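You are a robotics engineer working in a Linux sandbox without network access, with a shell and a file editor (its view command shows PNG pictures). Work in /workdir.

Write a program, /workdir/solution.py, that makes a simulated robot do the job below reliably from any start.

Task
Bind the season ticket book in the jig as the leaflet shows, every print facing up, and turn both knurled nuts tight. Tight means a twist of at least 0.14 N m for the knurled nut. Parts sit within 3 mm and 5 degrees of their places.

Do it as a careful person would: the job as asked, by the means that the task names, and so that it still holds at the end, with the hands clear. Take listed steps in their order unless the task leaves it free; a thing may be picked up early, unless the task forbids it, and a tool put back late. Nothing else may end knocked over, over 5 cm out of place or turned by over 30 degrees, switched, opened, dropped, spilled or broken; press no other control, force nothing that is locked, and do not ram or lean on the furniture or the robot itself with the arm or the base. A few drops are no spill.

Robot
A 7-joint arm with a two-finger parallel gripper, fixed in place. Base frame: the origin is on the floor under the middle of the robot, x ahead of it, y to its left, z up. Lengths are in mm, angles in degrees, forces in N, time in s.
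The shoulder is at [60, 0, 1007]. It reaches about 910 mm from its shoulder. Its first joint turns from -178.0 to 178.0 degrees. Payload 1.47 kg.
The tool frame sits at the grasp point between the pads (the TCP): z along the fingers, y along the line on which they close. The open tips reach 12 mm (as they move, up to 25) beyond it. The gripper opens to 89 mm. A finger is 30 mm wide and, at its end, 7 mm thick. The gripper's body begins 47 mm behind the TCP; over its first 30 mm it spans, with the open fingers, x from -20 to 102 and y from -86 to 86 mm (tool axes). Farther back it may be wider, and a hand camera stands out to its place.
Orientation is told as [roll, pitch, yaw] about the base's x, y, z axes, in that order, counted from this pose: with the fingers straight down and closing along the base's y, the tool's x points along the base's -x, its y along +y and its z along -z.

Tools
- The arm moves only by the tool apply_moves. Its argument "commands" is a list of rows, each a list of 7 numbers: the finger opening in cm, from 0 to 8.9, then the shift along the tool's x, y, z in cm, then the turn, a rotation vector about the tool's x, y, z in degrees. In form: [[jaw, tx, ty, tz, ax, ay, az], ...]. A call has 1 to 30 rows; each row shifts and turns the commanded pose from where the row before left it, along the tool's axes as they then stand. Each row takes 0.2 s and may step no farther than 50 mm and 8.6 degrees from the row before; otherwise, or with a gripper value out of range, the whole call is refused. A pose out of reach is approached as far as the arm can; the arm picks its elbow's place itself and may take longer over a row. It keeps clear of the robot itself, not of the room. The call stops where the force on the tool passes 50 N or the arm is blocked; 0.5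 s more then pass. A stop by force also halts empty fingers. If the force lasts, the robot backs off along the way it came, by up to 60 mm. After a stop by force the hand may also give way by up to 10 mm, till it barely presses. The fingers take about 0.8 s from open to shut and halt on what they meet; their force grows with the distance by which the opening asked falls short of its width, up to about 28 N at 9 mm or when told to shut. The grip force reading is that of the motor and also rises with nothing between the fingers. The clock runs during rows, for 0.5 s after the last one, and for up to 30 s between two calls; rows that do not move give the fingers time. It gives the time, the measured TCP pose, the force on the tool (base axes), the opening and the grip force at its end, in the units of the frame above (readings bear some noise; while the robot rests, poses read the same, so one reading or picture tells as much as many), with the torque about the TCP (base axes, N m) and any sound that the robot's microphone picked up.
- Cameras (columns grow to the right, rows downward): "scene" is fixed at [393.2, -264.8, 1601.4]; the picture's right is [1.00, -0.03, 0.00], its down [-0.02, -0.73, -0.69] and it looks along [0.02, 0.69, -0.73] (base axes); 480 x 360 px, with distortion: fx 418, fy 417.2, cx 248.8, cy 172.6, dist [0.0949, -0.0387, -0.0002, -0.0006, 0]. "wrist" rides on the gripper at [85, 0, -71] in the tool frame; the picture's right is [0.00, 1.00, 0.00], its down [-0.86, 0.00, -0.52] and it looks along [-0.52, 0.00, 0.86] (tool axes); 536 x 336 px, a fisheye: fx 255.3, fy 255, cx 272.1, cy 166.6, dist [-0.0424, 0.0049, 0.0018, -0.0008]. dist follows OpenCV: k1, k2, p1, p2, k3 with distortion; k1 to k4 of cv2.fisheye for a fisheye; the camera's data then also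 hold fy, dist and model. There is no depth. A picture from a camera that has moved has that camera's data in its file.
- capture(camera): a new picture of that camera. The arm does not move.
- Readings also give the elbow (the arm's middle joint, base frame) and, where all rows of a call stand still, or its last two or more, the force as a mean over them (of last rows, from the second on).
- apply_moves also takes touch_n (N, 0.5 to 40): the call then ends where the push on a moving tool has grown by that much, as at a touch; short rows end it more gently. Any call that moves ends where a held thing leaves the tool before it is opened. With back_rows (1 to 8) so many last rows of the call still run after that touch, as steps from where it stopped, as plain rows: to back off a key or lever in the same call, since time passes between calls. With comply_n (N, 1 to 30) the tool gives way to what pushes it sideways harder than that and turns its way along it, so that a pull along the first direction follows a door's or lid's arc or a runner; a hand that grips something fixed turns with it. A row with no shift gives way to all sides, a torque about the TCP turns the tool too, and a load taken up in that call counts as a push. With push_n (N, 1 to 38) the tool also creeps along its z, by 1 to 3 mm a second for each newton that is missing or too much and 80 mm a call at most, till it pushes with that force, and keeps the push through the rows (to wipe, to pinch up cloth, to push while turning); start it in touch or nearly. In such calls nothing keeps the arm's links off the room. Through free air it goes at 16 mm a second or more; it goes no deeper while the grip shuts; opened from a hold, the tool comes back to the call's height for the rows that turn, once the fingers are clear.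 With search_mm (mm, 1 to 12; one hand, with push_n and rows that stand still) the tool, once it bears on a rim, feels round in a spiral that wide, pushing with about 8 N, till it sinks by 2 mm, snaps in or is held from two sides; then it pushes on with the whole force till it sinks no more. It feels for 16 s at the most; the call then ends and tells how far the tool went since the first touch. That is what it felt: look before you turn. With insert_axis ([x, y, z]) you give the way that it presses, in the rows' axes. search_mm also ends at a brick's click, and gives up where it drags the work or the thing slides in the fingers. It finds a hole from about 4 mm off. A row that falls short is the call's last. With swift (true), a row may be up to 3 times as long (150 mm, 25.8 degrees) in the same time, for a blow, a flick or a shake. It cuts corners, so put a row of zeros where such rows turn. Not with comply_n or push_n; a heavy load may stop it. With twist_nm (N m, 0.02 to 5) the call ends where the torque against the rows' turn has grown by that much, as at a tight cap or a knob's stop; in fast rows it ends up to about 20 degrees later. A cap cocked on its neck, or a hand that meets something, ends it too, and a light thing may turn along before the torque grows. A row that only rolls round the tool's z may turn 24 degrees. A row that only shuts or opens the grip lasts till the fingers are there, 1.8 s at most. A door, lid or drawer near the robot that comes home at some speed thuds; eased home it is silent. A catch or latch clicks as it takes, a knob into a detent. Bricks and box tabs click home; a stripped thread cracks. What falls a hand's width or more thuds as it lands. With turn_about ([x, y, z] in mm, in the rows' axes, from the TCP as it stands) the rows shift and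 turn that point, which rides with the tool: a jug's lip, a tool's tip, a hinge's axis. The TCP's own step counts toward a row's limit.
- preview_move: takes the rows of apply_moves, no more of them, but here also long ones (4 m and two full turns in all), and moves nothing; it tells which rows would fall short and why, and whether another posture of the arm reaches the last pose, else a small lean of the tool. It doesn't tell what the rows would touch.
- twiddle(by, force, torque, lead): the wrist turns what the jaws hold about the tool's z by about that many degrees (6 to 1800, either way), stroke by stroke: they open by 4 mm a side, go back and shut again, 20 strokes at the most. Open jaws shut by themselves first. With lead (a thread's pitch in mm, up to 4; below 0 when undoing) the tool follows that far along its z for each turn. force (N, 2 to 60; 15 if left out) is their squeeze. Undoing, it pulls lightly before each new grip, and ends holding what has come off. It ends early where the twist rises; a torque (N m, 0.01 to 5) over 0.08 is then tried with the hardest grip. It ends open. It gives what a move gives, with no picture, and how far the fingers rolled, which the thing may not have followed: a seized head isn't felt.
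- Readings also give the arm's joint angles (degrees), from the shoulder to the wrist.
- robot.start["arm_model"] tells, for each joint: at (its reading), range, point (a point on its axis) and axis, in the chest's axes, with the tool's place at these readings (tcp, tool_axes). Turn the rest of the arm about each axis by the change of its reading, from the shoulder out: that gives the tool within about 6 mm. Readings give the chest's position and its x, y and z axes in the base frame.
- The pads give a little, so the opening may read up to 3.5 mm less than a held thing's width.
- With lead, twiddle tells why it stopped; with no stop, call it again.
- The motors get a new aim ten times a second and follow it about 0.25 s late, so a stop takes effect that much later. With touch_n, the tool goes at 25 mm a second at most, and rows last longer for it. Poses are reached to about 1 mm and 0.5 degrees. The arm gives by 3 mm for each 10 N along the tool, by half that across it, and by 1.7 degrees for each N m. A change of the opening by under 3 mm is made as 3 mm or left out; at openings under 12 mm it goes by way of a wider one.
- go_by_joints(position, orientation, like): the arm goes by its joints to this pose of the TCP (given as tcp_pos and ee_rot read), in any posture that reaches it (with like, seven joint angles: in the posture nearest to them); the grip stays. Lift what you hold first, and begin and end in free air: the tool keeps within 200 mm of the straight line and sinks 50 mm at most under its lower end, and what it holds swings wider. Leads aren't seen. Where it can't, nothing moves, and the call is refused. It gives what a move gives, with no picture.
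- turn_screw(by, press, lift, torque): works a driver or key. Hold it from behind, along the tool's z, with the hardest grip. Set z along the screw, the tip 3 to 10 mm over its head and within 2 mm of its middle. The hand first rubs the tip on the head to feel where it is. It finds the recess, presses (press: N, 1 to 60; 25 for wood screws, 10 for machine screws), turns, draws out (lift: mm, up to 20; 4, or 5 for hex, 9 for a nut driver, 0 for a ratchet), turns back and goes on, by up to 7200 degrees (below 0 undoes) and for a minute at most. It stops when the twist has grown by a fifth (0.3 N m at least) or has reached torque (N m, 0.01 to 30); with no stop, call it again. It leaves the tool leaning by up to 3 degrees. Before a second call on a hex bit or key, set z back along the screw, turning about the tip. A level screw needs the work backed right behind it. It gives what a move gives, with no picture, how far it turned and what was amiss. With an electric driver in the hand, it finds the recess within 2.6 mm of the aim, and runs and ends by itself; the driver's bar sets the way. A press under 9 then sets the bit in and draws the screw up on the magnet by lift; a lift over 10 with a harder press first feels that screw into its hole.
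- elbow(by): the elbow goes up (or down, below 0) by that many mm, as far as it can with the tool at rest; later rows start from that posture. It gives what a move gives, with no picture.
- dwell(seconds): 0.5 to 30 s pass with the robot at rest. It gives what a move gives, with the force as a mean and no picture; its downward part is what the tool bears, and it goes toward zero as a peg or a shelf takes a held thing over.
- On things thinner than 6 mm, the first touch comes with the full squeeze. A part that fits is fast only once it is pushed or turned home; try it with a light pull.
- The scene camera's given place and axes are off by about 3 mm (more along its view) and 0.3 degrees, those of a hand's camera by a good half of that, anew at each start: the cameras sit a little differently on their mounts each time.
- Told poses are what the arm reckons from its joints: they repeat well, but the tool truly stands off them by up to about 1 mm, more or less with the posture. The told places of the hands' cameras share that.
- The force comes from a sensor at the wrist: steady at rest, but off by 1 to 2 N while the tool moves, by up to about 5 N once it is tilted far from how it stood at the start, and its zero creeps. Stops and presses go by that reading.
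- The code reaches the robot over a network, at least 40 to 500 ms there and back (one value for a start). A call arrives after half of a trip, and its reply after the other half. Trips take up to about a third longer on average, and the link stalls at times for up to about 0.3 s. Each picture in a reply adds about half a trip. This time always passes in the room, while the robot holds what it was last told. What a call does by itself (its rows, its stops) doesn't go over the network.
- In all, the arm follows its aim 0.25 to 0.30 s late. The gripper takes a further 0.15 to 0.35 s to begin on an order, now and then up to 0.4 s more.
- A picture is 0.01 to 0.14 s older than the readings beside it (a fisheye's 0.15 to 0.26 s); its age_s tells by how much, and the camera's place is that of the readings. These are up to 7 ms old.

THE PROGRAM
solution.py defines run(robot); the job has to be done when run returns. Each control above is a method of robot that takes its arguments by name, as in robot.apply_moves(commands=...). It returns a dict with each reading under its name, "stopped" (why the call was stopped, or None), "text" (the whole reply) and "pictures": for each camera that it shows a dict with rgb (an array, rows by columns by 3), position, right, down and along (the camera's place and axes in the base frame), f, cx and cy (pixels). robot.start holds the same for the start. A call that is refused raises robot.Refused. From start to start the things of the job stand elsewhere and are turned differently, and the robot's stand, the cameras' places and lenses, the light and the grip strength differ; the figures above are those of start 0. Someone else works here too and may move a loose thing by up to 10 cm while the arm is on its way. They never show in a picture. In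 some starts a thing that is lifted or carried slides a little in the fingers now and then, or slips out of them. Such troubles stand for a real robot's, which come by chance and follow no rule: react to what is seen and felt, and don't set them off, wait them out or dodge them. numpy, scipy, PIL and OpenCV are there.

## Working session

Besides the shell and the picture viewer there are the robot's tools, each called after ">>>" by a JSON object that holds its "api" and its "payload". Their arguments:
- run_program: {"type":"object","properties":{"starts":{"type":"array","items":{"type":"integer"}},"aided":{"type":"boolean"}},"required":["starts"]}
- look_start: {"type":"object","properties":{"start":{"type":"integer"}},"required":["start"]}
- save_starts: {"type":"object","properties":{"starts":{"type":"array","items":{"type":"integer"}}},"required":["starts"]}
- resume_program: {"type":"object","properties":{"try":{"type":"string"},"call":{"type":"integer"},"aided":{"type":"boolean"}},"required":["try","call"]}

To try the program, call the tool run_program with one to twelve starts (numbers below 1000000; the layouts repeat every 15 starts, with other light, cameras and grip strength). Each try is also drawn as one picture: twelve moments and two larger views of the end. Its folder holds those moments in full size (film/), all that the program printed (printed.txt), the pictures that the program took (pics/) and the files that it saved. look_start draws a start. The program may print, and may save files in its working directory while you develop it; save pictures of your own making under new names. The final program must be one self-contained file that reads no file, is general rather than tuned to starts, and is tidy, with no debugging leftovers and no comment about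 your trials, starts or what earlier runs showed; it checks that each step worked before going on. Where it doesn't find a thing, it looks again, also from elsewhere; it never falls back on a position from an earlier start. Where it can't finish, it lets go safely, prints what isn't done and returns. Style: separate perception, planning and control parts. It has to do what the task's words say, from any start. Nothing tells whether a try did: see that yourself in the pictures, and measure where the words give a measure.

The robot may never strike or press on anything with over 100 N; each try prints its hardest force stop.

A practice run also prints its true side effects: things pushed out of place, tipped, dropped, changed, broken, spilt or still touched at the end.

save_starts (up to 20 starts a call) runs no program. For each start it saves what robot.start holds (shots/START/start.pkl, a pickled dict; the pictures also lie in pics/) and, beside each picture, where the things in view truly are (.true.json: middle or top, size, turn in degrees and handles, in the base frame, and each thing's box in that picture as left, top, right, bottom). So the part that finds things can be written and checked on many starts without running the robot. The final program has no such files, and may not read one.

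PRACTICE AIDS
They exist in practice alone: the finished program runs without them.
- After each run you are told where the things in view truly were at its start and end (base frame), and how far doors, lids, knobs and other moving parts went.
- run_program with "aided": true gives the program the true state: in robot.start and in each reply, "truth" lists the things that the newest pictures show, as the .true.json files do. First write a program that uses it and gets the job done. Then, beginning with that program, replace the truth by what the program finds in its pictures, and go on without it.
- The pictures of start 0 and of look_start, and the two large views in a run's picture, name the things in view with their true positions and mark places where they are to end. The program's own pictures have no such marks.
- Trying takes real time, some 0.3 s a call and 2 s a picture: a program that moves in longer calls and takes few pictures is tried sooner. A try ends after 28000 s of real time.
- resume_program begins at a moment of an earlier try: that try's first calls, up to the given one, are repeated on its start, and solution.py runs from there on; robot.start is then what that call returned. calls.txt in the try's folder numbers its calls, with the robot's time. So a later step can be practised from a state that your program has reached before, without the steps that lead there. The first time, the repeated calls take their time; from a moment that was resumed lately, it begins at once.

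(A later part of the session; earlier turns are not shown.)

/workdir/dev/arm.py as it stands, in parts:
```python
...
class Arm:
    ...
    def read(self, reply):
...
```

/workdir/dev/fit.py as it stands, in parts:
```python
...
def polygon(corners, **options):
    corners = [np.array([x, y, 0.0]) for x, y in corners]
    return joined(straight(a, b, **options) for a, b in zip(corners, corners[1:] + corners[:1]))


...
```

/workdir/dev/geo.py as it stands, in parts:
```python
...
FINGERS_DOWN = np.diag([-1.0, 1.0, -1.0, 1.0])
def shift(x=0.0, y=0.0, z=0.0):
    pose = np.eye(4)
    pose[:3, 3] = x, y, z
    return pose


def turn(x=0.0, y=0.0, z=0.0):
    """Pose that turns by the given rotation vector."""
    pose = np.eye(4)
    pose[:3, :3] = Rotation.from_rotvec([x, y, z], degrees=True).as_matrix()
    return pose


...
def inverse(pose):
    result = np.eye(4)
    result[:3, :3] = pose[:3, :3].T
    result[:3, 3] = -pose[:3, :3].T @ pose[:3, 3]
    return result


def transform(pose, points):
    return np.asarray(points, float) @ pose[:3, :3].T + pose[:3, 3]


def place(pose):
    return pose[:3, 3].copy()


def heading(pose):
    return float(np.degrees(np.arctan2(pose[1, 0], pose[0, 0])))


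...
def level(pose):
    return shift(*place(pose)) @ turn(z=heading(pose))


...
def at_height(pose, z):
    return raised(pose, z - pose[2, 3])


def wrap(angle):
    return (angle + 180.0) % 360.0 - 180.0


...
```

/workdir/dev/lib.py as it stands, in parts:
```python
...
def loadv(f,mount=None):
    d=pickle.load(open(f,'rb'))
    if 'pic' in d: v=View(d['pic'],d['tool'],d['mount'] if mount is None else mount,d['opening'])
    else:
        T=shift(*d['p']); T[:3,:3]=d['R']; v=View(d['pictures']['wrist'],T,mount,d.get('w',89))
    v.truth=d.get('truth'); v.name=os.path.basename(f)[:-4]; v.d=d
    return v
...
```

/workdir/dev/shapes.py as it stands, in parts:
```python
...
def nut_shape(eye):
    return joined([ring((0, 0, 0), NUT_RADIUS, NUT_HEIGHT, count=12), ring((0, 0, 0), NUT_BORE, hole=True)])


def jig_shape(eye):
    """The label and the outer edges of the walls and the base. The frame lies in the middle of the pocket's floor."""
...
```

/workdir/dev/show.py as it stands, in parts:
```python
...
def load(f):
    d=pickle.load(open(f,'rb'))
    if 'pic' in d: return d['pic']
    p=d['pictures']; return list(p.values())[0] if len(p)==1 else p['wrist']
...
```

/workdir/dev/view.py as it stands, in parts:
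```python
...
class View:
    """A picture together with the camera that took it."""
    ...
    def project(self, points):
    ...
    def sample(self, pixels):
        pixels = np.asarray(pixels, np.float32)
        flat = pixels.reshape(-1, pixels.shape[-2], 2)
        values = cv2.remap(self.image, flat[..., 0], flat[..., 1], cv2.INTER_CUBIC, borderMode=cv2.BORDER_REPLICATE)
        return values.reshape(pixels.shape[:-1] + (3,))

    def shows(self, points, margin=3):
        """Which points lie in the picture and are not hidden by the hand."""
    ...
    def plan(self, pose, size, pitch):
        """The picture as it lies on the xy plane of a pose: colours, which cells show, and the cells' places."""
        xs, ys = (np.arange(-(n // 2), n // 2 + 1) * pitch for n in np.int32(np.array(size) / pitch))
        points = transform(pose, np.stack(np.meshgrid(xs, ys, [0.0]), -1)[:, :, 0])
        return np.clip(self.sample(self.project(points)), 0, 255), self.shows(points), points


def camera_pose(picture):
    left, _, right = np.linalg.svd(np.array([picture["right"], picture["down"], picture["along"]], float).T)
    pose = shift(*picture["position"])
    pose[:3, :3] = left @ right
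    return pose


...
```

View /workdir/v/a.png

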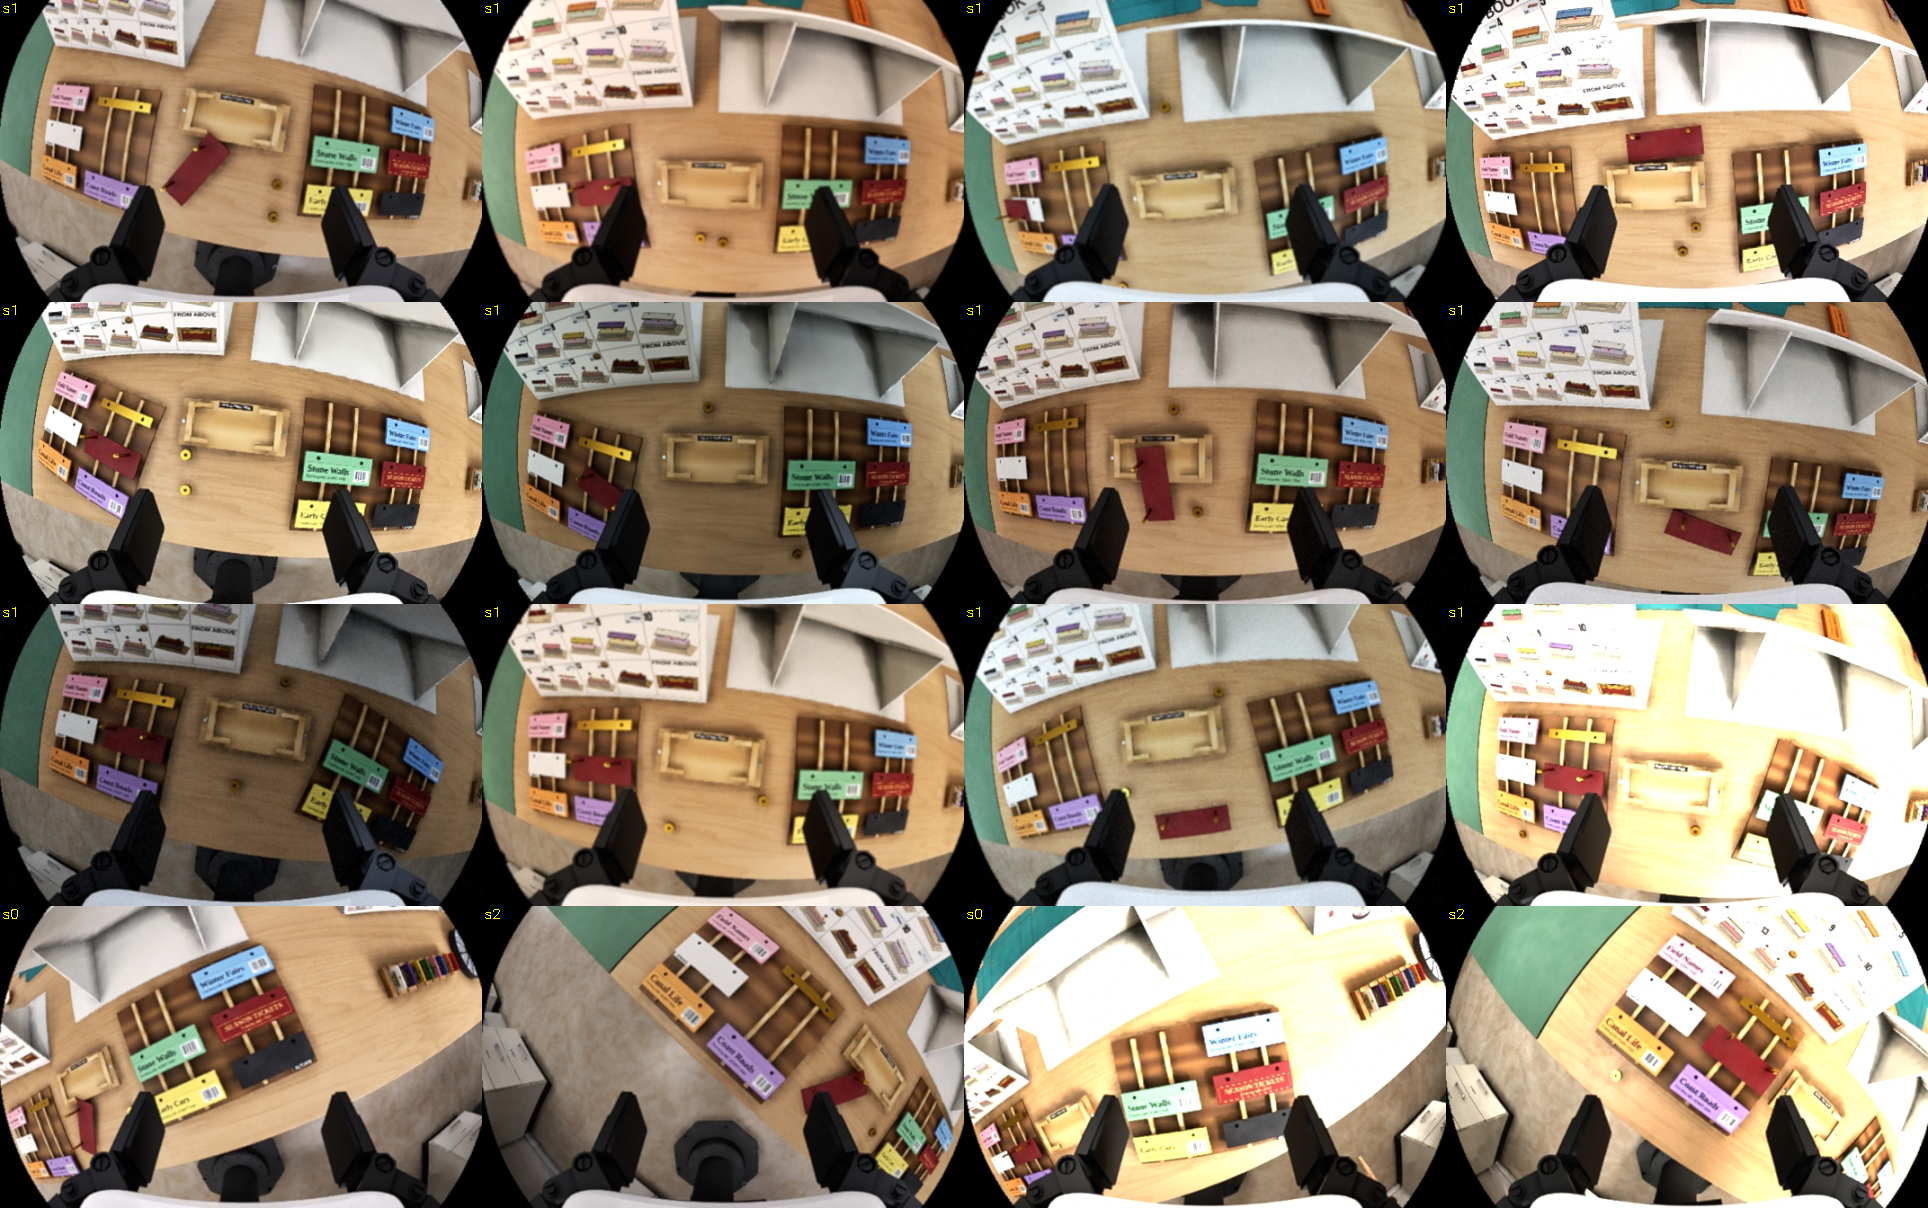

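```bash
cd /workdir; cat > dev/data.py <<'E'
exec(open('/workdir/dev/lib.py').read())
import glob
def true_pose(t):
    s=t['size']; P=shift(*t['centre'])@turn(z=t['yaw'])
    if 'nut' in t['name']: return P@shift(z=5.5)
    if 'back' in t['name']: return P@shift(y=16,z=-26.5)
    if 'strap' in t['name']: return P@shift(z=1.5)
    return P@shift(y=s[1]/2-10,z=s[2]/2)
def things(s):
    T=[]
    for k in range(s%15,75,15):
      for c in ('scene','wrist'):
        for t in json.load(open(f'/workdir/shots/{k}/pics/000_{c}.true.json'))['things']:
            if not any(u['name']==t['name'] and np.allclose(u['centre'],t['centre'],atol=12) for u in T): T.append(t)
    return T
def start_views(s):
    d=pickle.load(open(f'/workdir/shots/{s}/start.pkl','rb'))
    T=shift(*d['tcp_pos']); T[:3,:3]=Rotation.from_euler('xyz',d['ee_rot'],degrees=True).as_matrix(); T=T@FINGERS_DOWN
    w=d['pictures']['wrist']
    return View(d['pictures']['scene']),View(w,T,inverse(T)@camera_pose(w),89)
def survey_views(s):
    R=glob.glob(f'/workdir/runs/021_start{s}')[0]
    return [loadv(f'{R}/s{i}.pkl') for i in range(3)],View(pickle.load(open(f'{R}/scene.pkl','rb'))['pic'])
E
cat > dev/t9.py <<'E'
exec(open('/workdir/dev/data.py').read())
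names=['green','orange','blue','pink','yellow','purple','white','black','front','back','binding']
def col(v,t):
    P=true_pose(t); ys=(-4,0,4) if 'strap' in t['name'] else (4,0,-4,-10,-37)
    pts=transform(P,[(x,y,0) for x in np.arange(-36,37,4) for y in ys])
    ok=v.shows(pts)
    if ok.mean()<.8: return None
    return np.median(v.sample(v.project(pts)[None])[0][ok],0)
rows=[]
for s in range(12):
    T=things(s); W,S=survey_views(s)
    for nm,v in (('w0',W[0]),('w1',W[1]),('w2',W[2]),('sc',S)):
        c=[col(v,[t for t in T if t['name'].startswith(n)][0]) for n in names]
        if s in(0,1,3,8,11): print(s,nm,' '.join('     -     ' if x is None else '%3d,%3d,%3d'%tuple(np.clip(x,0,255)) for x in c))
print(names)
m=[]
for s in range(75):
    S,W=start_views(s); m.append((round(float(np.mean(W.image[W.image.sum(-1)>10]))),round(float((W.image.min(-1)>250).mean()),2),round(float(S.image.mean())),round(float((S.image.min(-1)>250).mean()),2)))
print(m)
E
python3 dev/t9.py
```

```text
0 w0 147,207,165      -      146,196,240      -      253,234,125      -           -       41, 41, 46 131, 42, 45 126, 46, 48 153,108, 36
0 w1 131,187,149 219,153, 80 126,173,216 223,167,184      -      166,133,192 228,223,220  33, 33, 37 110, 32, 33 109, 38, 41 217,176, 57
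0 w2 122,176,139 212,148, 77      -      218,165,181      -      161,129,186 220,215,212      -      114, 33, 32      -      120, 82, 17
0 sc 118,176,142 196,140, 72 116,164,206 202,209,217 211,203,107 148,123,181 203,207,213  28, 30, 35 102, 29, 33  98, 33, 35 128, 93, 31
1 w0 129,173,125      -      121,157,191      -      229,200, 94      -           -       32, 30, 30 110, 32, 31      -      151, 97, 29
1 w1      -      250,170, 83 112,151,192 254,191,195      -           -      254,240,226  31, 28, 30  98, 23, 22 144, 53, 50 254,210, 79
1 w2      -      223,143, 68 110,147,186 233,166,172      -      169,124,172 233,215,201      -           -      109, 30, 29 110, 67,  9
1 sc 121,173,128 236,169, 83 105,145,188 243,190,201 231,212,102 189,150,204 242,235,228  20, 19, 20  83, 17, 16 121, 29, 30 119, 78, 15
3 w0 167,223,186      -      172,219,254      -      254,247,144      -           -       58, 58, 64 158, 50, 56 111, 32, 34 122, 82, 21
3 w1      -      254,175, 93 190,242,255 254,188,208      -           -      255,254,254      -      178, 66, 72 137, 40, 45 193,132, 34
3 w2      -      255,174, 91 190,239,255 255,198,218      -      204,163,232 254,254,254      -           -      128, 34, 39 181,123, 28
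3 sc 119,181,153 171,112, 59 119,173,231 174,125,151 209,207,114 124,103,166 183,189,198  32, 34, 41 104, 30, 36  73, 19, 23 103, 73, 23
8 w0  68,115, 87      -       72,113,170      -      156,142, 60      -           -        8, 10, 12  55, 10, 12  58, 16, 14  83, 58, 10
8 w1  60,105, 79 162,100, 48  63,101,152 170,116,137      -      102, 81,137 175,177,178   6,  7,  9  46,  8, 10  61, 17, 18 150,109, 26
8 w2 102,162,127 222,162, 87      -      226,178,199      -      163,135,200 231,234,236      -           -       99, 28, 32 133, 98, 26
8 sc  97,171,139 212,172, 94 108,170,231 217,185,215 197,202,100 158,143,216 224,244,254  18, 23, 29  93, 33, 32  96, 26, 32 133,110, 36
11 w0 229,254,239      -      253,254,254      -      254,255,168      -           -       91, 88, 89 236, 88, 89      -      110, 73, 15
11 w1      -      254,227,110 254,254,254 255,254,254      -           -      254,254,254      -      254,124,125 184, 64, 65 255,254,112
11 w2      -      254,211,104      -      254,254,254      -      237,183,254 254,254,254      -           -      169, 50, 51 184,121, 24
11 sc 183,236,185 218,136, 61 198,238,253 232,162,172 255,254,138 151,116,174 234,229,218  54, 50, 49 174, 55, 51 101, 23, 22 120, 77, 14
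['green', 'orange', 'blue', 'pink', 'yellow', 'purple', 'white', 'black', 'front', 'back', 'binding']
[(109, 0.0, 133, 0.0), (109, 0.0, 130, 0.0), (120, 0.0, 151, 0.04), (152, 0.07, 148, 0.0), (135, 0.01, 121, 0.0), (141, 0.0, 147, 0.0), (126, 0.01, 113, 0.0), (110, 0.0, 125, 0.0), (108, 0.0, 130, 0.0), (117, 0.0, 132, 0.0), (135, 0.0, 149, 0.04), (197, 0.3, 145, 0.03), (117, 0.0, 146, 0.0), (100, 0.0, 127, 0.01), (131, 0.0, 128, 0.01), (130, 0.01, 114, 0.0), (128, 0.0, 117, 0.0), (140, 0.02, 134, 0.0), (144, 0.0, 125, 0.0), (120, 0.0, 158, 0.01), (122, 0.0, 119, 0.0), (107, 0.0, 124, 0.01), (121, 0.0, 107, 0.0), (102, 0.0, 127, 0.0), (131, 0.01, 156, 0.02), (147, 0.03, 123, 0.0), (126, 0.0, 116, 0.0), (113, 0.02, 121, 0.0), (118, 0.0, 145, 0.01), (146, 0.01, 147, 0.0), (96, 0.0, 114, 0.0), (103, 0.0, 106, 0.0), (127, 0.0, 128, 0.0), (123, 0.0, 137, 0.0), (127, 0.0, 118, 0.0), (120, 0.0, 156, 0.07), (110, 0.0, 108, 0.0), (127, 0.0, 125, 0.0), (97, 0.0, 133, 0.02), (155, 0.07, 133, 0.0), (106, 0.0, 137, 0.01), (126, 0.01, 138, 0.04), (135, 0.01, 122, 0.01), (126, 0.0, 143, 0.02), (128, 0.0, 121, 0.0), (129, 0.0, 133, 0.01), (111, 0.0, 91, 0.0), (141, 0.01, 158, 0.04), (136, 0.0, 146, 0.09), (100, 0.0, 132, 0.02), (109, 0.0, 120, 0.0), (117, 0.0, 143, 0.01), (90, 0.0, 123, 0.0), (133, 0.0, 144, 0.0), (132, 0.01, 134, 0.0), (135, 0.0, 153, 0.01), (131, 0.0, 128, 0.0), (105, 0.0, 160, 0.13), (106, 0.0, 120, 0.0), (119, 0.0, 120, 0.01), (94, 0.0, 116, 0.01), (99, 0.0, 118, 0.0), (152, 0.02, 136, 0.0), (105, 0.0, 125, 0.0), (114, 0.0, 142, 0.0), (98, 0.0, 142, 0.04), (108, 0.0, 123, 0.0), (127, 0.0, 134, 0.0), (91, 0.0, 123, 0.0), (126, 0.0, 143, 0.01), (137, 0.01, 128, 0.0), (125, 0.01, 123, 0.0), (94, 0.0, 121, 0.02), (125, 0.01, 121, 0.0), (127, 0.0, 157, 0.02)]
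```

```bash
cd /workdir; cp -r dev dev_old; cat > dev/parts.py <<'E'

# ---------------------------------------------------------------------------------------------------------------
# The kit and the hand
# ---------------------------------------------------------------------------------------------------------------

Part = namedtuple("Part", "name colour thickness printed length front back tab",
                  defaults=(False, 140.0, -42.0, 10.0, 0))

BRASS, RED = (165, 120, 35), (125, 38, 42)
BACK_COVER = Part("back cover", RED, 3.0)
STRAP = Part("binding strap", BRASS, 3.0, False, 132.0, -9.0, 9.0)
NUT = Part("knurled nut", BRASS, 11.0, False, 20.0, -10.0, 10.0)
SHEETS = (Part("green ticket pad", (130, 188, 152), 6.0, True),
          Part("orange ticket pad", (220, 153, 80), 6.0, True),
          Part("blue ticket pad", (128, 175, 222), 6.0, True),
          Part("black divider", (34, 35, 39), 2.0, tab=1),
          Part("pink ticket pad", (223, 169, 188), 6.0, True),
          Part("yellow ticket pad", (222, 208, 108), 6.0, True),
          Part("purple ticket pad", (165, 134, 192), 6.0, True),
          Part("white divider", (225, 223, 222), 2.0, tab=-1),
          Part("front cover", RED, 3.0, True),
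          STRAP)

POST_X, POST_RADIUS, POST_HEIGHT, THREAD_LENGTH, THREAD_PITCH = 45.0, 3.0, 56.5, 12.0, 1.0
HOLE_RADIUS, NUT_RADIUS, NUT_BORE = 3.6, 10.0, 3.4
TABLE, RIB_HEIGHT, JIG_FLOOR, JIG_WALL = 740.0, 15.0, 12.0, 7.0
SEAT = shift(y=16.0, z=BACK_COVER.thickness)


def width(part):
    return part.back - part.front


def middle(part):
    """From a part's frame to the middle of its top face."""
    return shift(y=(part.front + part.back) / 2)


def reversed_pose(part, pose):
    """The pose of a part that covers the same ground the other way round."""
    return pose @ middle(part) @ turn(z=180) @ inverse(middle(part))
E
cat > dev/find.py <<'E'


def edge_field(colours, shown):
    """Strength and direction of the edges in a plan, as the cosine and sine of the doubled angle."""
    gx, gy = (cv2.Sobel(colours, cv2.CV_32F, *order, scale=0.25) for order in ((1, 0), (0, 1)))
    xx, xy, yy = (gx * gx).sum(-1), (gx * gy).sum(-1), (gy * gy).sum(-1)
    size = np.sqrt(xx + yy)
    weight = cv2.erode(np.float32(shown), np.ones((3, 3))) / ((size + 1.0) * (size + 25.0))
    return [cv2.GaussianBlur(np.float32(a * weight), (0, 0), 1.0) for a in (xx - yy, 2 * xy)]


def detect(view, outline, height, headings, count, pitch=2.0):
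    """Level poses at a height at which an outline best matches the edges of a hand camera's view."""
    span = 2.0 * (view.pose[2, 3] - height) + 200.0
    colours, shown, points = view.plan(at_height(level(view.pose), height), (span, span * 0.8), pitch)
    field = edge_field(colours, shown)
    flat, out = outline.points.reshape(-1, 3), outline.out.reshape(-1, 3)
    half = int(np.linalg.norm(flat[:, :2], axis=1).max() / pitch) + 1
    scores = []
    for angle in headings:
        cells = tuple(np.int32(np.round(transform(turn(z=angle), flat)[:, 1::-1] / pitch)).T + half)
        doubled = 2 * (np.arctan2(out[:, 1], out[:, 0]) + np.radians(angle))
        kernels = np.zeros((2, 2 * half + 1, 2 * half + 1), np.float32)
        np.add.at(kernels[0], cells, np.cos(doubled))
        np.add.at(kernels[1], cells, np.sin(doubled))
        scores.append(sum(cv2.filter2D(f, -1, k, borderType=cv2.BORDER_CONSTANT) for f, k in zip(field, kernels)))
    best, which = np.max(scores, 0), np.argmax(scores, 0)
    rows, columns = np.nonzero((best >= cv2.dilate(best, np.ones((9, 9)))) & (best > 0.08 * len(flat)))
    detect.best=np.sort(-best[rows, columns])[:count]/-len(flat)
    return [shift(*points[r, c]) @ turn(z=heading(view.pose) + headings[which[r, c]])
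            for r, c in sorted(zip(rows, columns), key=lambda cell: -best[cell])[:count]]


def rectangle(part):
    x, y = part.length / 2, width(part) / 2
    return polygon([(-x, -y), (x, -y), (x, y), (-x, y)], length=10.0)
E
cat > dev/t10.py <<'E'
import os; os.environ['PARTS']='geo parts hand view fit shapes find'
exec(open('/workdir/dev/data.py').read())
import time
for s in range(12):
    T=things(s); W,S=survey_views(s); t0=time.time()
    res={}
    for i,v in enumerate(W):
        C=detect(v,rectangle(BACK_COVER),757,np.arange(0,180,3.),30); b=detect.best
        D2=detect(v,rectangle(STRAP),757,np.arange(0,180,3.),30); b2=detect.best
        J=detect(v,jig_shape(None),752,np.arange(0,360,3.),3); bj=detect.best
        if i==1: print('  jig',[(place(j)[:2].round().tolist(),round(wrap(heading(j))),round(float(x),2)) for j,x in zip(J,bj)])
        for t in T:
            if any(k in t['name'] for k in('pad','divider','cover','strap')):
                cc,bb=(D2,b2) if 'strap' in t['name'] else (C,b)
                d=[np.hypot(*(place(c)[:2]-t['centre'][:2])) for c in cc]; k=int(np.argmin(d))
                res.setdefault(t['name'][:5],[]).append(f'{k}:{bb[k]:.2f}' if d[k]<20 else '-')
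    print(s,round(time.time()-t0,1),' | '.join(n+' '+' '.join(r) for n,r in res.items()))
E
python3 dev/t10.py
```

```text
  jig [([395.0, 541.0], -46, 0.36), ([74.0, 696.0], 134, 0.24), ([492.0, 314.0], -40, 0.23)]
0 16.5 back  - 11:0.47 - | green 1:0.66 1:0.66 8:0.40 | orang - 6:0.52 3:0.60 | blue  0:0.72 0:0.66 - | black 9:0.40 - - | pink  - 3:0.64 1:0.64 | yello 2:0.51 - - | purpl - 8:0.47 0:0.65 | white - 4:0.64 2:0.61 | front 6:0.42 23:0.37 - | bindi - 2:0.55 -
  jig [([396.0, 399.0], -47, 0.36), ([204.0, 610.0], -125, 0.24), ([607.0, 310.0], 133, 0.23)]
1 16.4 back  - - 13:0.36 | green 3:0.43 28:0.33 - | orang - - 3:0.56 | blue  0:0.70 0:0.66 - | black 8:0.39 - - | pink  - 2:0.60 0:0.68 | yello 1:0.61 - - | purpl - - 1:0.66 | white - 1:0.66 2:0.63 | front 17:0.33 14:0.36 - | bindi - 0:0.56 -
  jig [([563.0, 3.0], -89, 0.34), ([795.0, -52.0], -179, 0.25), ([588.0, -214.0], 97, 0.24)]
2 17.9 back  - - 10:0.40 | green 2:0.56 - - | orang - - 3:0.51 | blue  0:0.71 0:0.68 - | black 12:0.38 - - | pink  - 1:0.57 0:0.70 | yello 1:0.66 - - | purpl - - 1:0.68 | white - - 9:0.42 | front 13:0.38 9:0.38 - | bindi - 28:0.50 -
  jig [([395.0, 395.0], -45, 0.37), ([445.0, 444.0], 135, 0.27), ([574.0, 252.0], 141, 0.27)]
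3 18.4 back  2:0.53 4:0.44 6:0.50 | green 3:0.50 - - | orang - - 4:0.54 | blue  0:0.72 0:0.68 - | black 9:0.42 - - | pink  - 10:0.39 1:0.69 | yello 1:0.69 - - | purpl - - 0:0.72 | white - 3:0.44 2:0.63 | front 8:0.42 19:0.36 - | bindi - 20:0.46 8:0.45
  jig [([428.0, 506.0], -44, 0.38), ([599.0, 387.0], 136, 0.23), ([464.0, 739.0], -41, 0.22)]
4 17.2 back  - 13:0.39 10:0.38 | green 1:0.52 2:0.60 - | orang - 10:0.41 1:0.64 | blue  0:0.68 0:0.70 - | black 19:0.35 - - | pink  - 1:0.63 3:0.58 | yello 2:0.48 - - | purpl - 4:0.52 0:0.67 | white - 3:0.58 2:0.62 | front 4:0.40 9:0.42 - | bindi - 1:0.55 15:0.42
  jig [([430.0, 432.0], -46, 0.37), ([462.0, 656.0], -40, 0.23), ([639.0, 266.0], 44, 0.21)]
5 18.0 back  - - - | green 2:0.50 3:0.53 - | orang - 4:0.48 3:0.62 | blue  0:0.73 0:0.68 - | black 28:0.30 - - | pink  - 1:0.64 0:0.66 | yello 1:0.57 - - | purpl - - 1:0.64 | white - 2:0.59 2:0.62 | front 14:0.35 15:0.37 - | bindi - 0:0.54 -
  jig [([396.0, 469.0], -45, 0.31), ([594.0, 583.0], 45, 0.23), ([585.0, 575.0], 45, 0.23)]
6 17.8 back  - 9:0.42 - | green 1:0.51 2:0.56 9:0.40 | orang - 27:0.34 2:0.64 | blue  0:0.71 0:0.67 - | black 12:0.36 - - | pink  - - 1:0.68 | yello 2:0.46 - - | purpl - 4:0.51 0:0.68 | white - 18:0.37 3:0.64 | front 5:0.41 17:0.38 - | bindi - - 18:0.39
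  jig [([396.0, 396.0], -44, 0.39), ([591.0, 513.0], 46, 0.22), ([831.0, 521.0], 136, 0.2)]
7 19.1 back  - 4:0.52 - | green 2:0.63 - - | orang - 3:0.56 2:0.64 | blue  0:0.71 1:0.66 - | black - - - | pink  - 0:0.68 0:0.70 | yello 1:0.68 - - | purpl - - 1:0.66 | white - 2:0.64 3:0.63 | front 5:0.40 - - | bindi - 0:0.60 -
  jig [([430.0, 504.0], -44, 0.31), ([431.0, 709.0], -41, 0.23), ([63.0, 699.0], -50, 0.22)]
8 16.4 back  - 8:0.39 8:0.38 | green 1:0.59 3:0.58 - | orang - 4:0.56 3:0.63 | blue  0:0.69 0:0.63 - | black - - - | pink  - 2:0.62 0:0.68 | yello 2:0.49 - - | purpl - 9:0.38 1:0.67 | white - 1:0.63 2:0.64 | front - - - | bindi - 1:0.50 8:0.43
  jig [([394.0, 467.0], -45, 0.36), ([405.0, 644.0], -42, 0.25), ([199.0, 665.0], -132, 0.25)]
9 17.8 back  - - 9:0.39 | green 2:0.57 4:0.49 - | orang - 3:0.55 3:0.63 | blue  0:0.70 1:0.68 - | black 11:0.36 28:0.34 - | pink  - 2:0.67 0:0.68 | yello 1:0.66 - - | purpl - - 2:0.65 | white - 0:0.69 1:0.65 | front 9:0.38 9:0.39 - | bindi - 2:0.54 -
  jig [([500.0, 430.0], -46, 0.37), ([272.0, 638.0], -124, 0.24), ([205.0, 616.0], 143, 0.23)]
10 18.2 back  - 3:0.55 - | green 2:0.58 0:0.69 17:0.36 | orang - 4:0.50 3:0.62 | blue  0:0.73 1:0.69 - | black 16:0.33 - - | pink  - 14:0.38 1:0.70 | yello 1:0.63 25:0.35 - | purpl - - 0:0.70 | white - 5:0.49 2:0.63 | front 13:0.35 - - | bindi - - 23:0.39
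  jig [([357.0, 432.0], -45, 0.34), ([206.0, 642.0], -135, 0.26), ([628.0, 192.0], 120, 0.25)]
11 18.6 back  - - 6:0.40 | green 2:0.56 - - | orang - 1:0.58 2:0.62 | blue  0:0.62 3:0.47 - | black 19:0.35 - - | pink  - 0:0.64 1:0.70 | yello 1:0.61 - - | purpl - - 0:0.70 | white - 2:0.52 3:0.57 | front 4:0.45 - - | bindi - 2:0.52 -
```

```bash
cd /workdir; cat > dev/find.py <<'E'


def colour_misfit(seen, colour):
    """How badly colours fit a part's colour, under unknown exposure and with channels that may be burnt out."""
    gap = np.log((np.clip(seen, 0, 255) + 15.0) / (np.array(colour) + 15.0))
    valid = seen < 250
    count = valid.sum(-1, keepdims=True)
    gain = np.where(count > 0, (gap * valid).sum(-1, keepdims=True) / np.maximum(count, 1), gap.max(-1, keepdims=True))
    rest = np.where(valid, gap - gain, np.maximum(gap - gain, 0))
    vivid = np.log(max(colour) + 15.0) - np.log(min(colour) + 15.0)
    return (rest ** 2).sum(-1) / (0.09 + 0.11 * vivid) ** 2 + (gain[..., 0] / 0.55) ** 2


def likeness(seen, colour):
    return 1 / (1 + (colour_misfit(seen, colour) / 3.0) ** 2)


def edge_field(colours, shown):
    """Strength and direction of the edges in a plan, as the cosine and sine of the doubled angle."""
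    gx, gy = (cv2.Sobel(tones(colours), cv2.CV_32F, *order, scale=0.25) for order in ((1, 0), (0, 1)))
    xx, xy, yy = (gx * gx).sum(-1), (gx * gy).sum(-1), (gy * gy).sum(-1)
    size = np.sqrt(xx + yy)
    weight = cv2.erode(np.float32(shown), np.ones((3, 3))) / ((size + 1.0) * (size + 25.0))
    return [(xx - yy) * weight, 2 * xy * weight]


def tones(colours):
    return np.float32(np.sqrt(np.maximum(colours, 0) + 4.0) * 22.0)


def detect(view, outline, height, headings, colour=None, count=3, pitch=2.5):
    """Level poses at a height whose outline best matches the edges and the colour in a hand camera's view."""
    span = 2.0 * (view.pose[2, 3] - height) + 200.0
    colours, shown, points = view.plan(at_height(level(view.pose), height), (span, span * 0.8), pitch)
    fields = edge_field(colours, shown) + ([likeness(colours, colour) * shown] if colour else [])
    fields = [cv2.GaussianBlur(np.float32(field), (0, 0), 0.8) for field in fields]
    flat, out = outline.points.reshape(-1, 3), outline.out.reshape(-1, 3)
    half = int((np.linalg.norm(flat, axis=1).max() + 5.0) / pitch) + 1
    scores = []
    for angle in headings:
        doubled = 2 * (np.arctan2(out[:, 1], out[:, 0]) + np.radians(angle))
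        kernels = np.zeros((3, 2 * half + 1, 2 * half + 1), np.float32)
        for layer, offset, value in ((0, 0, np.cos(doubled)), (1, 0, np.sin(doubled)), (2, -4, 1.0), (2, 5, -1.0)):
            cells = np.int32(np.round(transform(turn(z=angle), flat + offset * out) / pitch)) + half
            np.add.at(kernels[layer], (cells[:, 1], cells[:, 0]), value / len(flat))
        scores.append(sum(cv2.filter2D(f, -1, k, borderType=cv2.BORDER_CONSTANT) for f, k in zip(fields, kernels)))
    best, which = np.max(scores, 0), np.argmax(scores, 0)
    peaks = sorted(zip(*np.nonzero((best >= cv2.dilate(best, np.ones((9, 9)))) & (best > 0.2))), key=lambda c: -best[c])
    detect.best=[best[c] for c in peaks]
    return [shift(*points[cell]) @ turn(z=heading(view.pose) + headings[which[cell]]) for cell in peaks[:count]]


def rectangle(part):
    x, y = part.length / 2, width(part) / 2
    return polygon([(-x, -y), (x, -y), (x, y), (-x, y)], length=10.0)
E
cat > dev/t10.py <<'E'
import os; os.environ['PARTS']='geo parts hand view fit shapes find'
exec(open('/workdir/dev/data.py').read())
import time
for s in range(12):
    T=things(s); W,S=survey_views(s); t0=time.time()
    out=[]
    for part in (BACK_COVER,*SHEETS,NUT):
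        tt=[t for t in T if t['name']==part.name]
        hit=[0]*len(tt); miss=0
        for v in W:
            if part is NUT: C=detect(v,nut_shape(None),749,[0],part.colour,6,1.5)
            else: C=detect(v,rectangle(part),757,np.arange(0,180,5.),part.colour,4)
            for c,b in zip(C,detect.best):
                d=[np.hypot(*(place(c)[:2]-t['centre'][:2])) for t in tt]
                if min(d)<20: hit[int(np.argmin(d))]=max(hit[int(np.argmin(d))],b)
                else: miss=max(miss,b)
        out.append(part.name[:3]+' '+','.join('%.2f'%h for h in hit)+'/%.2f'%miss)
    print(s,round(time.time()-t0),' '.join(out))
E
python3 dev/t10.py
```

```text
Traceback (most recent call last):
  File "/workdir/dev/t10.py", line 11, in <module>
    if part is NUT: C=detect(v,nut_shape(None),749,[0],part.colour,6,1.5)
                               ~~~~~~~~~^^^^^^
  File "/workdir/dev/shapes.py", line 36, in nut_shape
    return joined([ring((0, 0, 0), NUT_RADIUS, NUT_HEIGHT, count=12), ring((0, 0, 0), NUT_BORE, hole=True)])
                                               ^^^^^^^^^^
NameError: name 'NUT_HEIGHT' is not defined. Did you mean: 'POST_HEIGHT'?
```

```bash
cd /workdir; sed -i 's/NUT_HEIGHT/NUT.thickness/' dev/shapes.py; python3 dev/t10.py
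```

```text
0 35 bac 1.06/1.07 gre 1.50/0.92 ora 1.08/0.74 blu 1.53/0.86 bla 1.22/0.85 pin 1.45/1.12 yel 0.90/1.00 pur 1.52/1.01 whi 1.46/1.08 fro 1.07/1.06 bin 1.03/0.77 knu 1.14,1.04/0.71
1 37 bac 0.92/0.99 gre 0.96/1.01 ora 0.90/0.89 blu 1.56/0.78 bla 0.95/0.77 pin 1.49/1.32 yel 1.10/0.76 pur 1.53/0.91 whi 1.39/0.91 fro 0.99/0.92 bin 0.83/0.87 knu 1.08,1.03/0.66
2 33 bac 0.99/1.04 gre 1.29/0.88 ora 0.83/0.71 blu 1.49/0.97 bla 1.21/0.83 pin 1.47/0.76 yel 1.01/0.85 pur 1.50/1.17 whi 0.85/1.27 fro 1.04/0.99 bin 1.01/0.71 knu 1.06,0.94/0.70
3 45 bac 1.11/1.03 gre 1.12/1.29 ora 0.88/0.96 blu 1.53/1.27 bla 1.13/0.81 pin 1.61/1.38 yel 1.16/0.83 pur 1.61/1.29 whi 1.44/1.19 fro 1.03/1.11 bin 1.01/0.80 knu 1.19,1.21/0.76
4 47 bac 1.12/1.11 gre 1.33/1.21 ora 1.16/0.84 blu 1.56/1.20 bla 1.30/0.90 pin 1.34/1.24 yel 0.91/1.14 pur 1.58/1.22 whi 1.48/1.03 fro 1.11/1.12 bin 1.10/0.73 knu 1.12,0.90/0.76
5 48 bac 0.99/1.12 gre 1.24/1.01 ora 1.13/1.12 blu 1.58/0.92 bla 1.14/0.78 pin 1.55/1.02 yel 1.22/0.93 pur 1.54/1.09 whi 1.47/0.99 fro 1.12/0.99 bin 1.21/0.81 knu 1.22,1.11/0.77
6 45 bac 1.14/1.10 gre 1.41/0.95 ora 1.17/0.83 blu 1.54/0.88 bla 1.16/0.83 pin 1.56/1.20 yel 0.83/0.91 pur 1.61/1.00 whi 1.50/0.93 fro 1.10/1.14 bin 0.97/0.83 knu 1.14,1.12/0.77
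7 46 bac 1.19/1.10 gre 1.51/0.94 ora 1.13/0.95 blu 1.58/0.87 bla 0.67/0.76 pin 1.59/1.11 yel 1.20/0.94 pur 1.55/1.08 whi 1.47/1.14 fro 1.10/1.19 bin 0.93/0.78 knu 1.15,1.21/0.75
8 45 bac 1.07/0.81 gre 1.39/0.98 ora 1.14/0.96 blu 1.38/0.94 bla 0.93/0.77 pin 1.44/1.08 yel 1.01/1.11 pur 1.57/1.18 whi 1.46/1.25 fro 0.81/1.07 bin 1.24/0.85 knu 1.03,0.89/0.87
9 48 bac 0.96/1.05 gre 1.28/1.12 ora 1.02/0.94 blu 1.51/0.89 bla 0.93/0.79 pin 1.56/1.32 yel 1.24/0.89 pur 1.58/0.96 whi 1.48/0.97 fro 1.05/0.96 bin 0.89/0.81 knu 1.03,1.03/0.66
10 48 bac 1.14/1.01 gre 1.60/1.00 ora 1.09/0.74 blu 1.57/1.00 bla 1.10/0.78 pin 1.43/0.92 yel 1.10/1.12 pur 1.58/1.23 whi 1.47/1.42 fro 1.01/1.14 bin 1.01/0.65 knu 0.99,1.05/0.71
11 50 bac 1.02/0.81 gre 1.20/1.34 ora 0.90/0.72 blu 1.36/1.32 bla 0.73/0.76 pin 1.52/1.27 yel 0.93/1.00 pur 1.56/1.41 whi 1.36/1.59 fro 0.81/1.02 bin 0.66/0.79 knu 0.50,1.20/0.68
```

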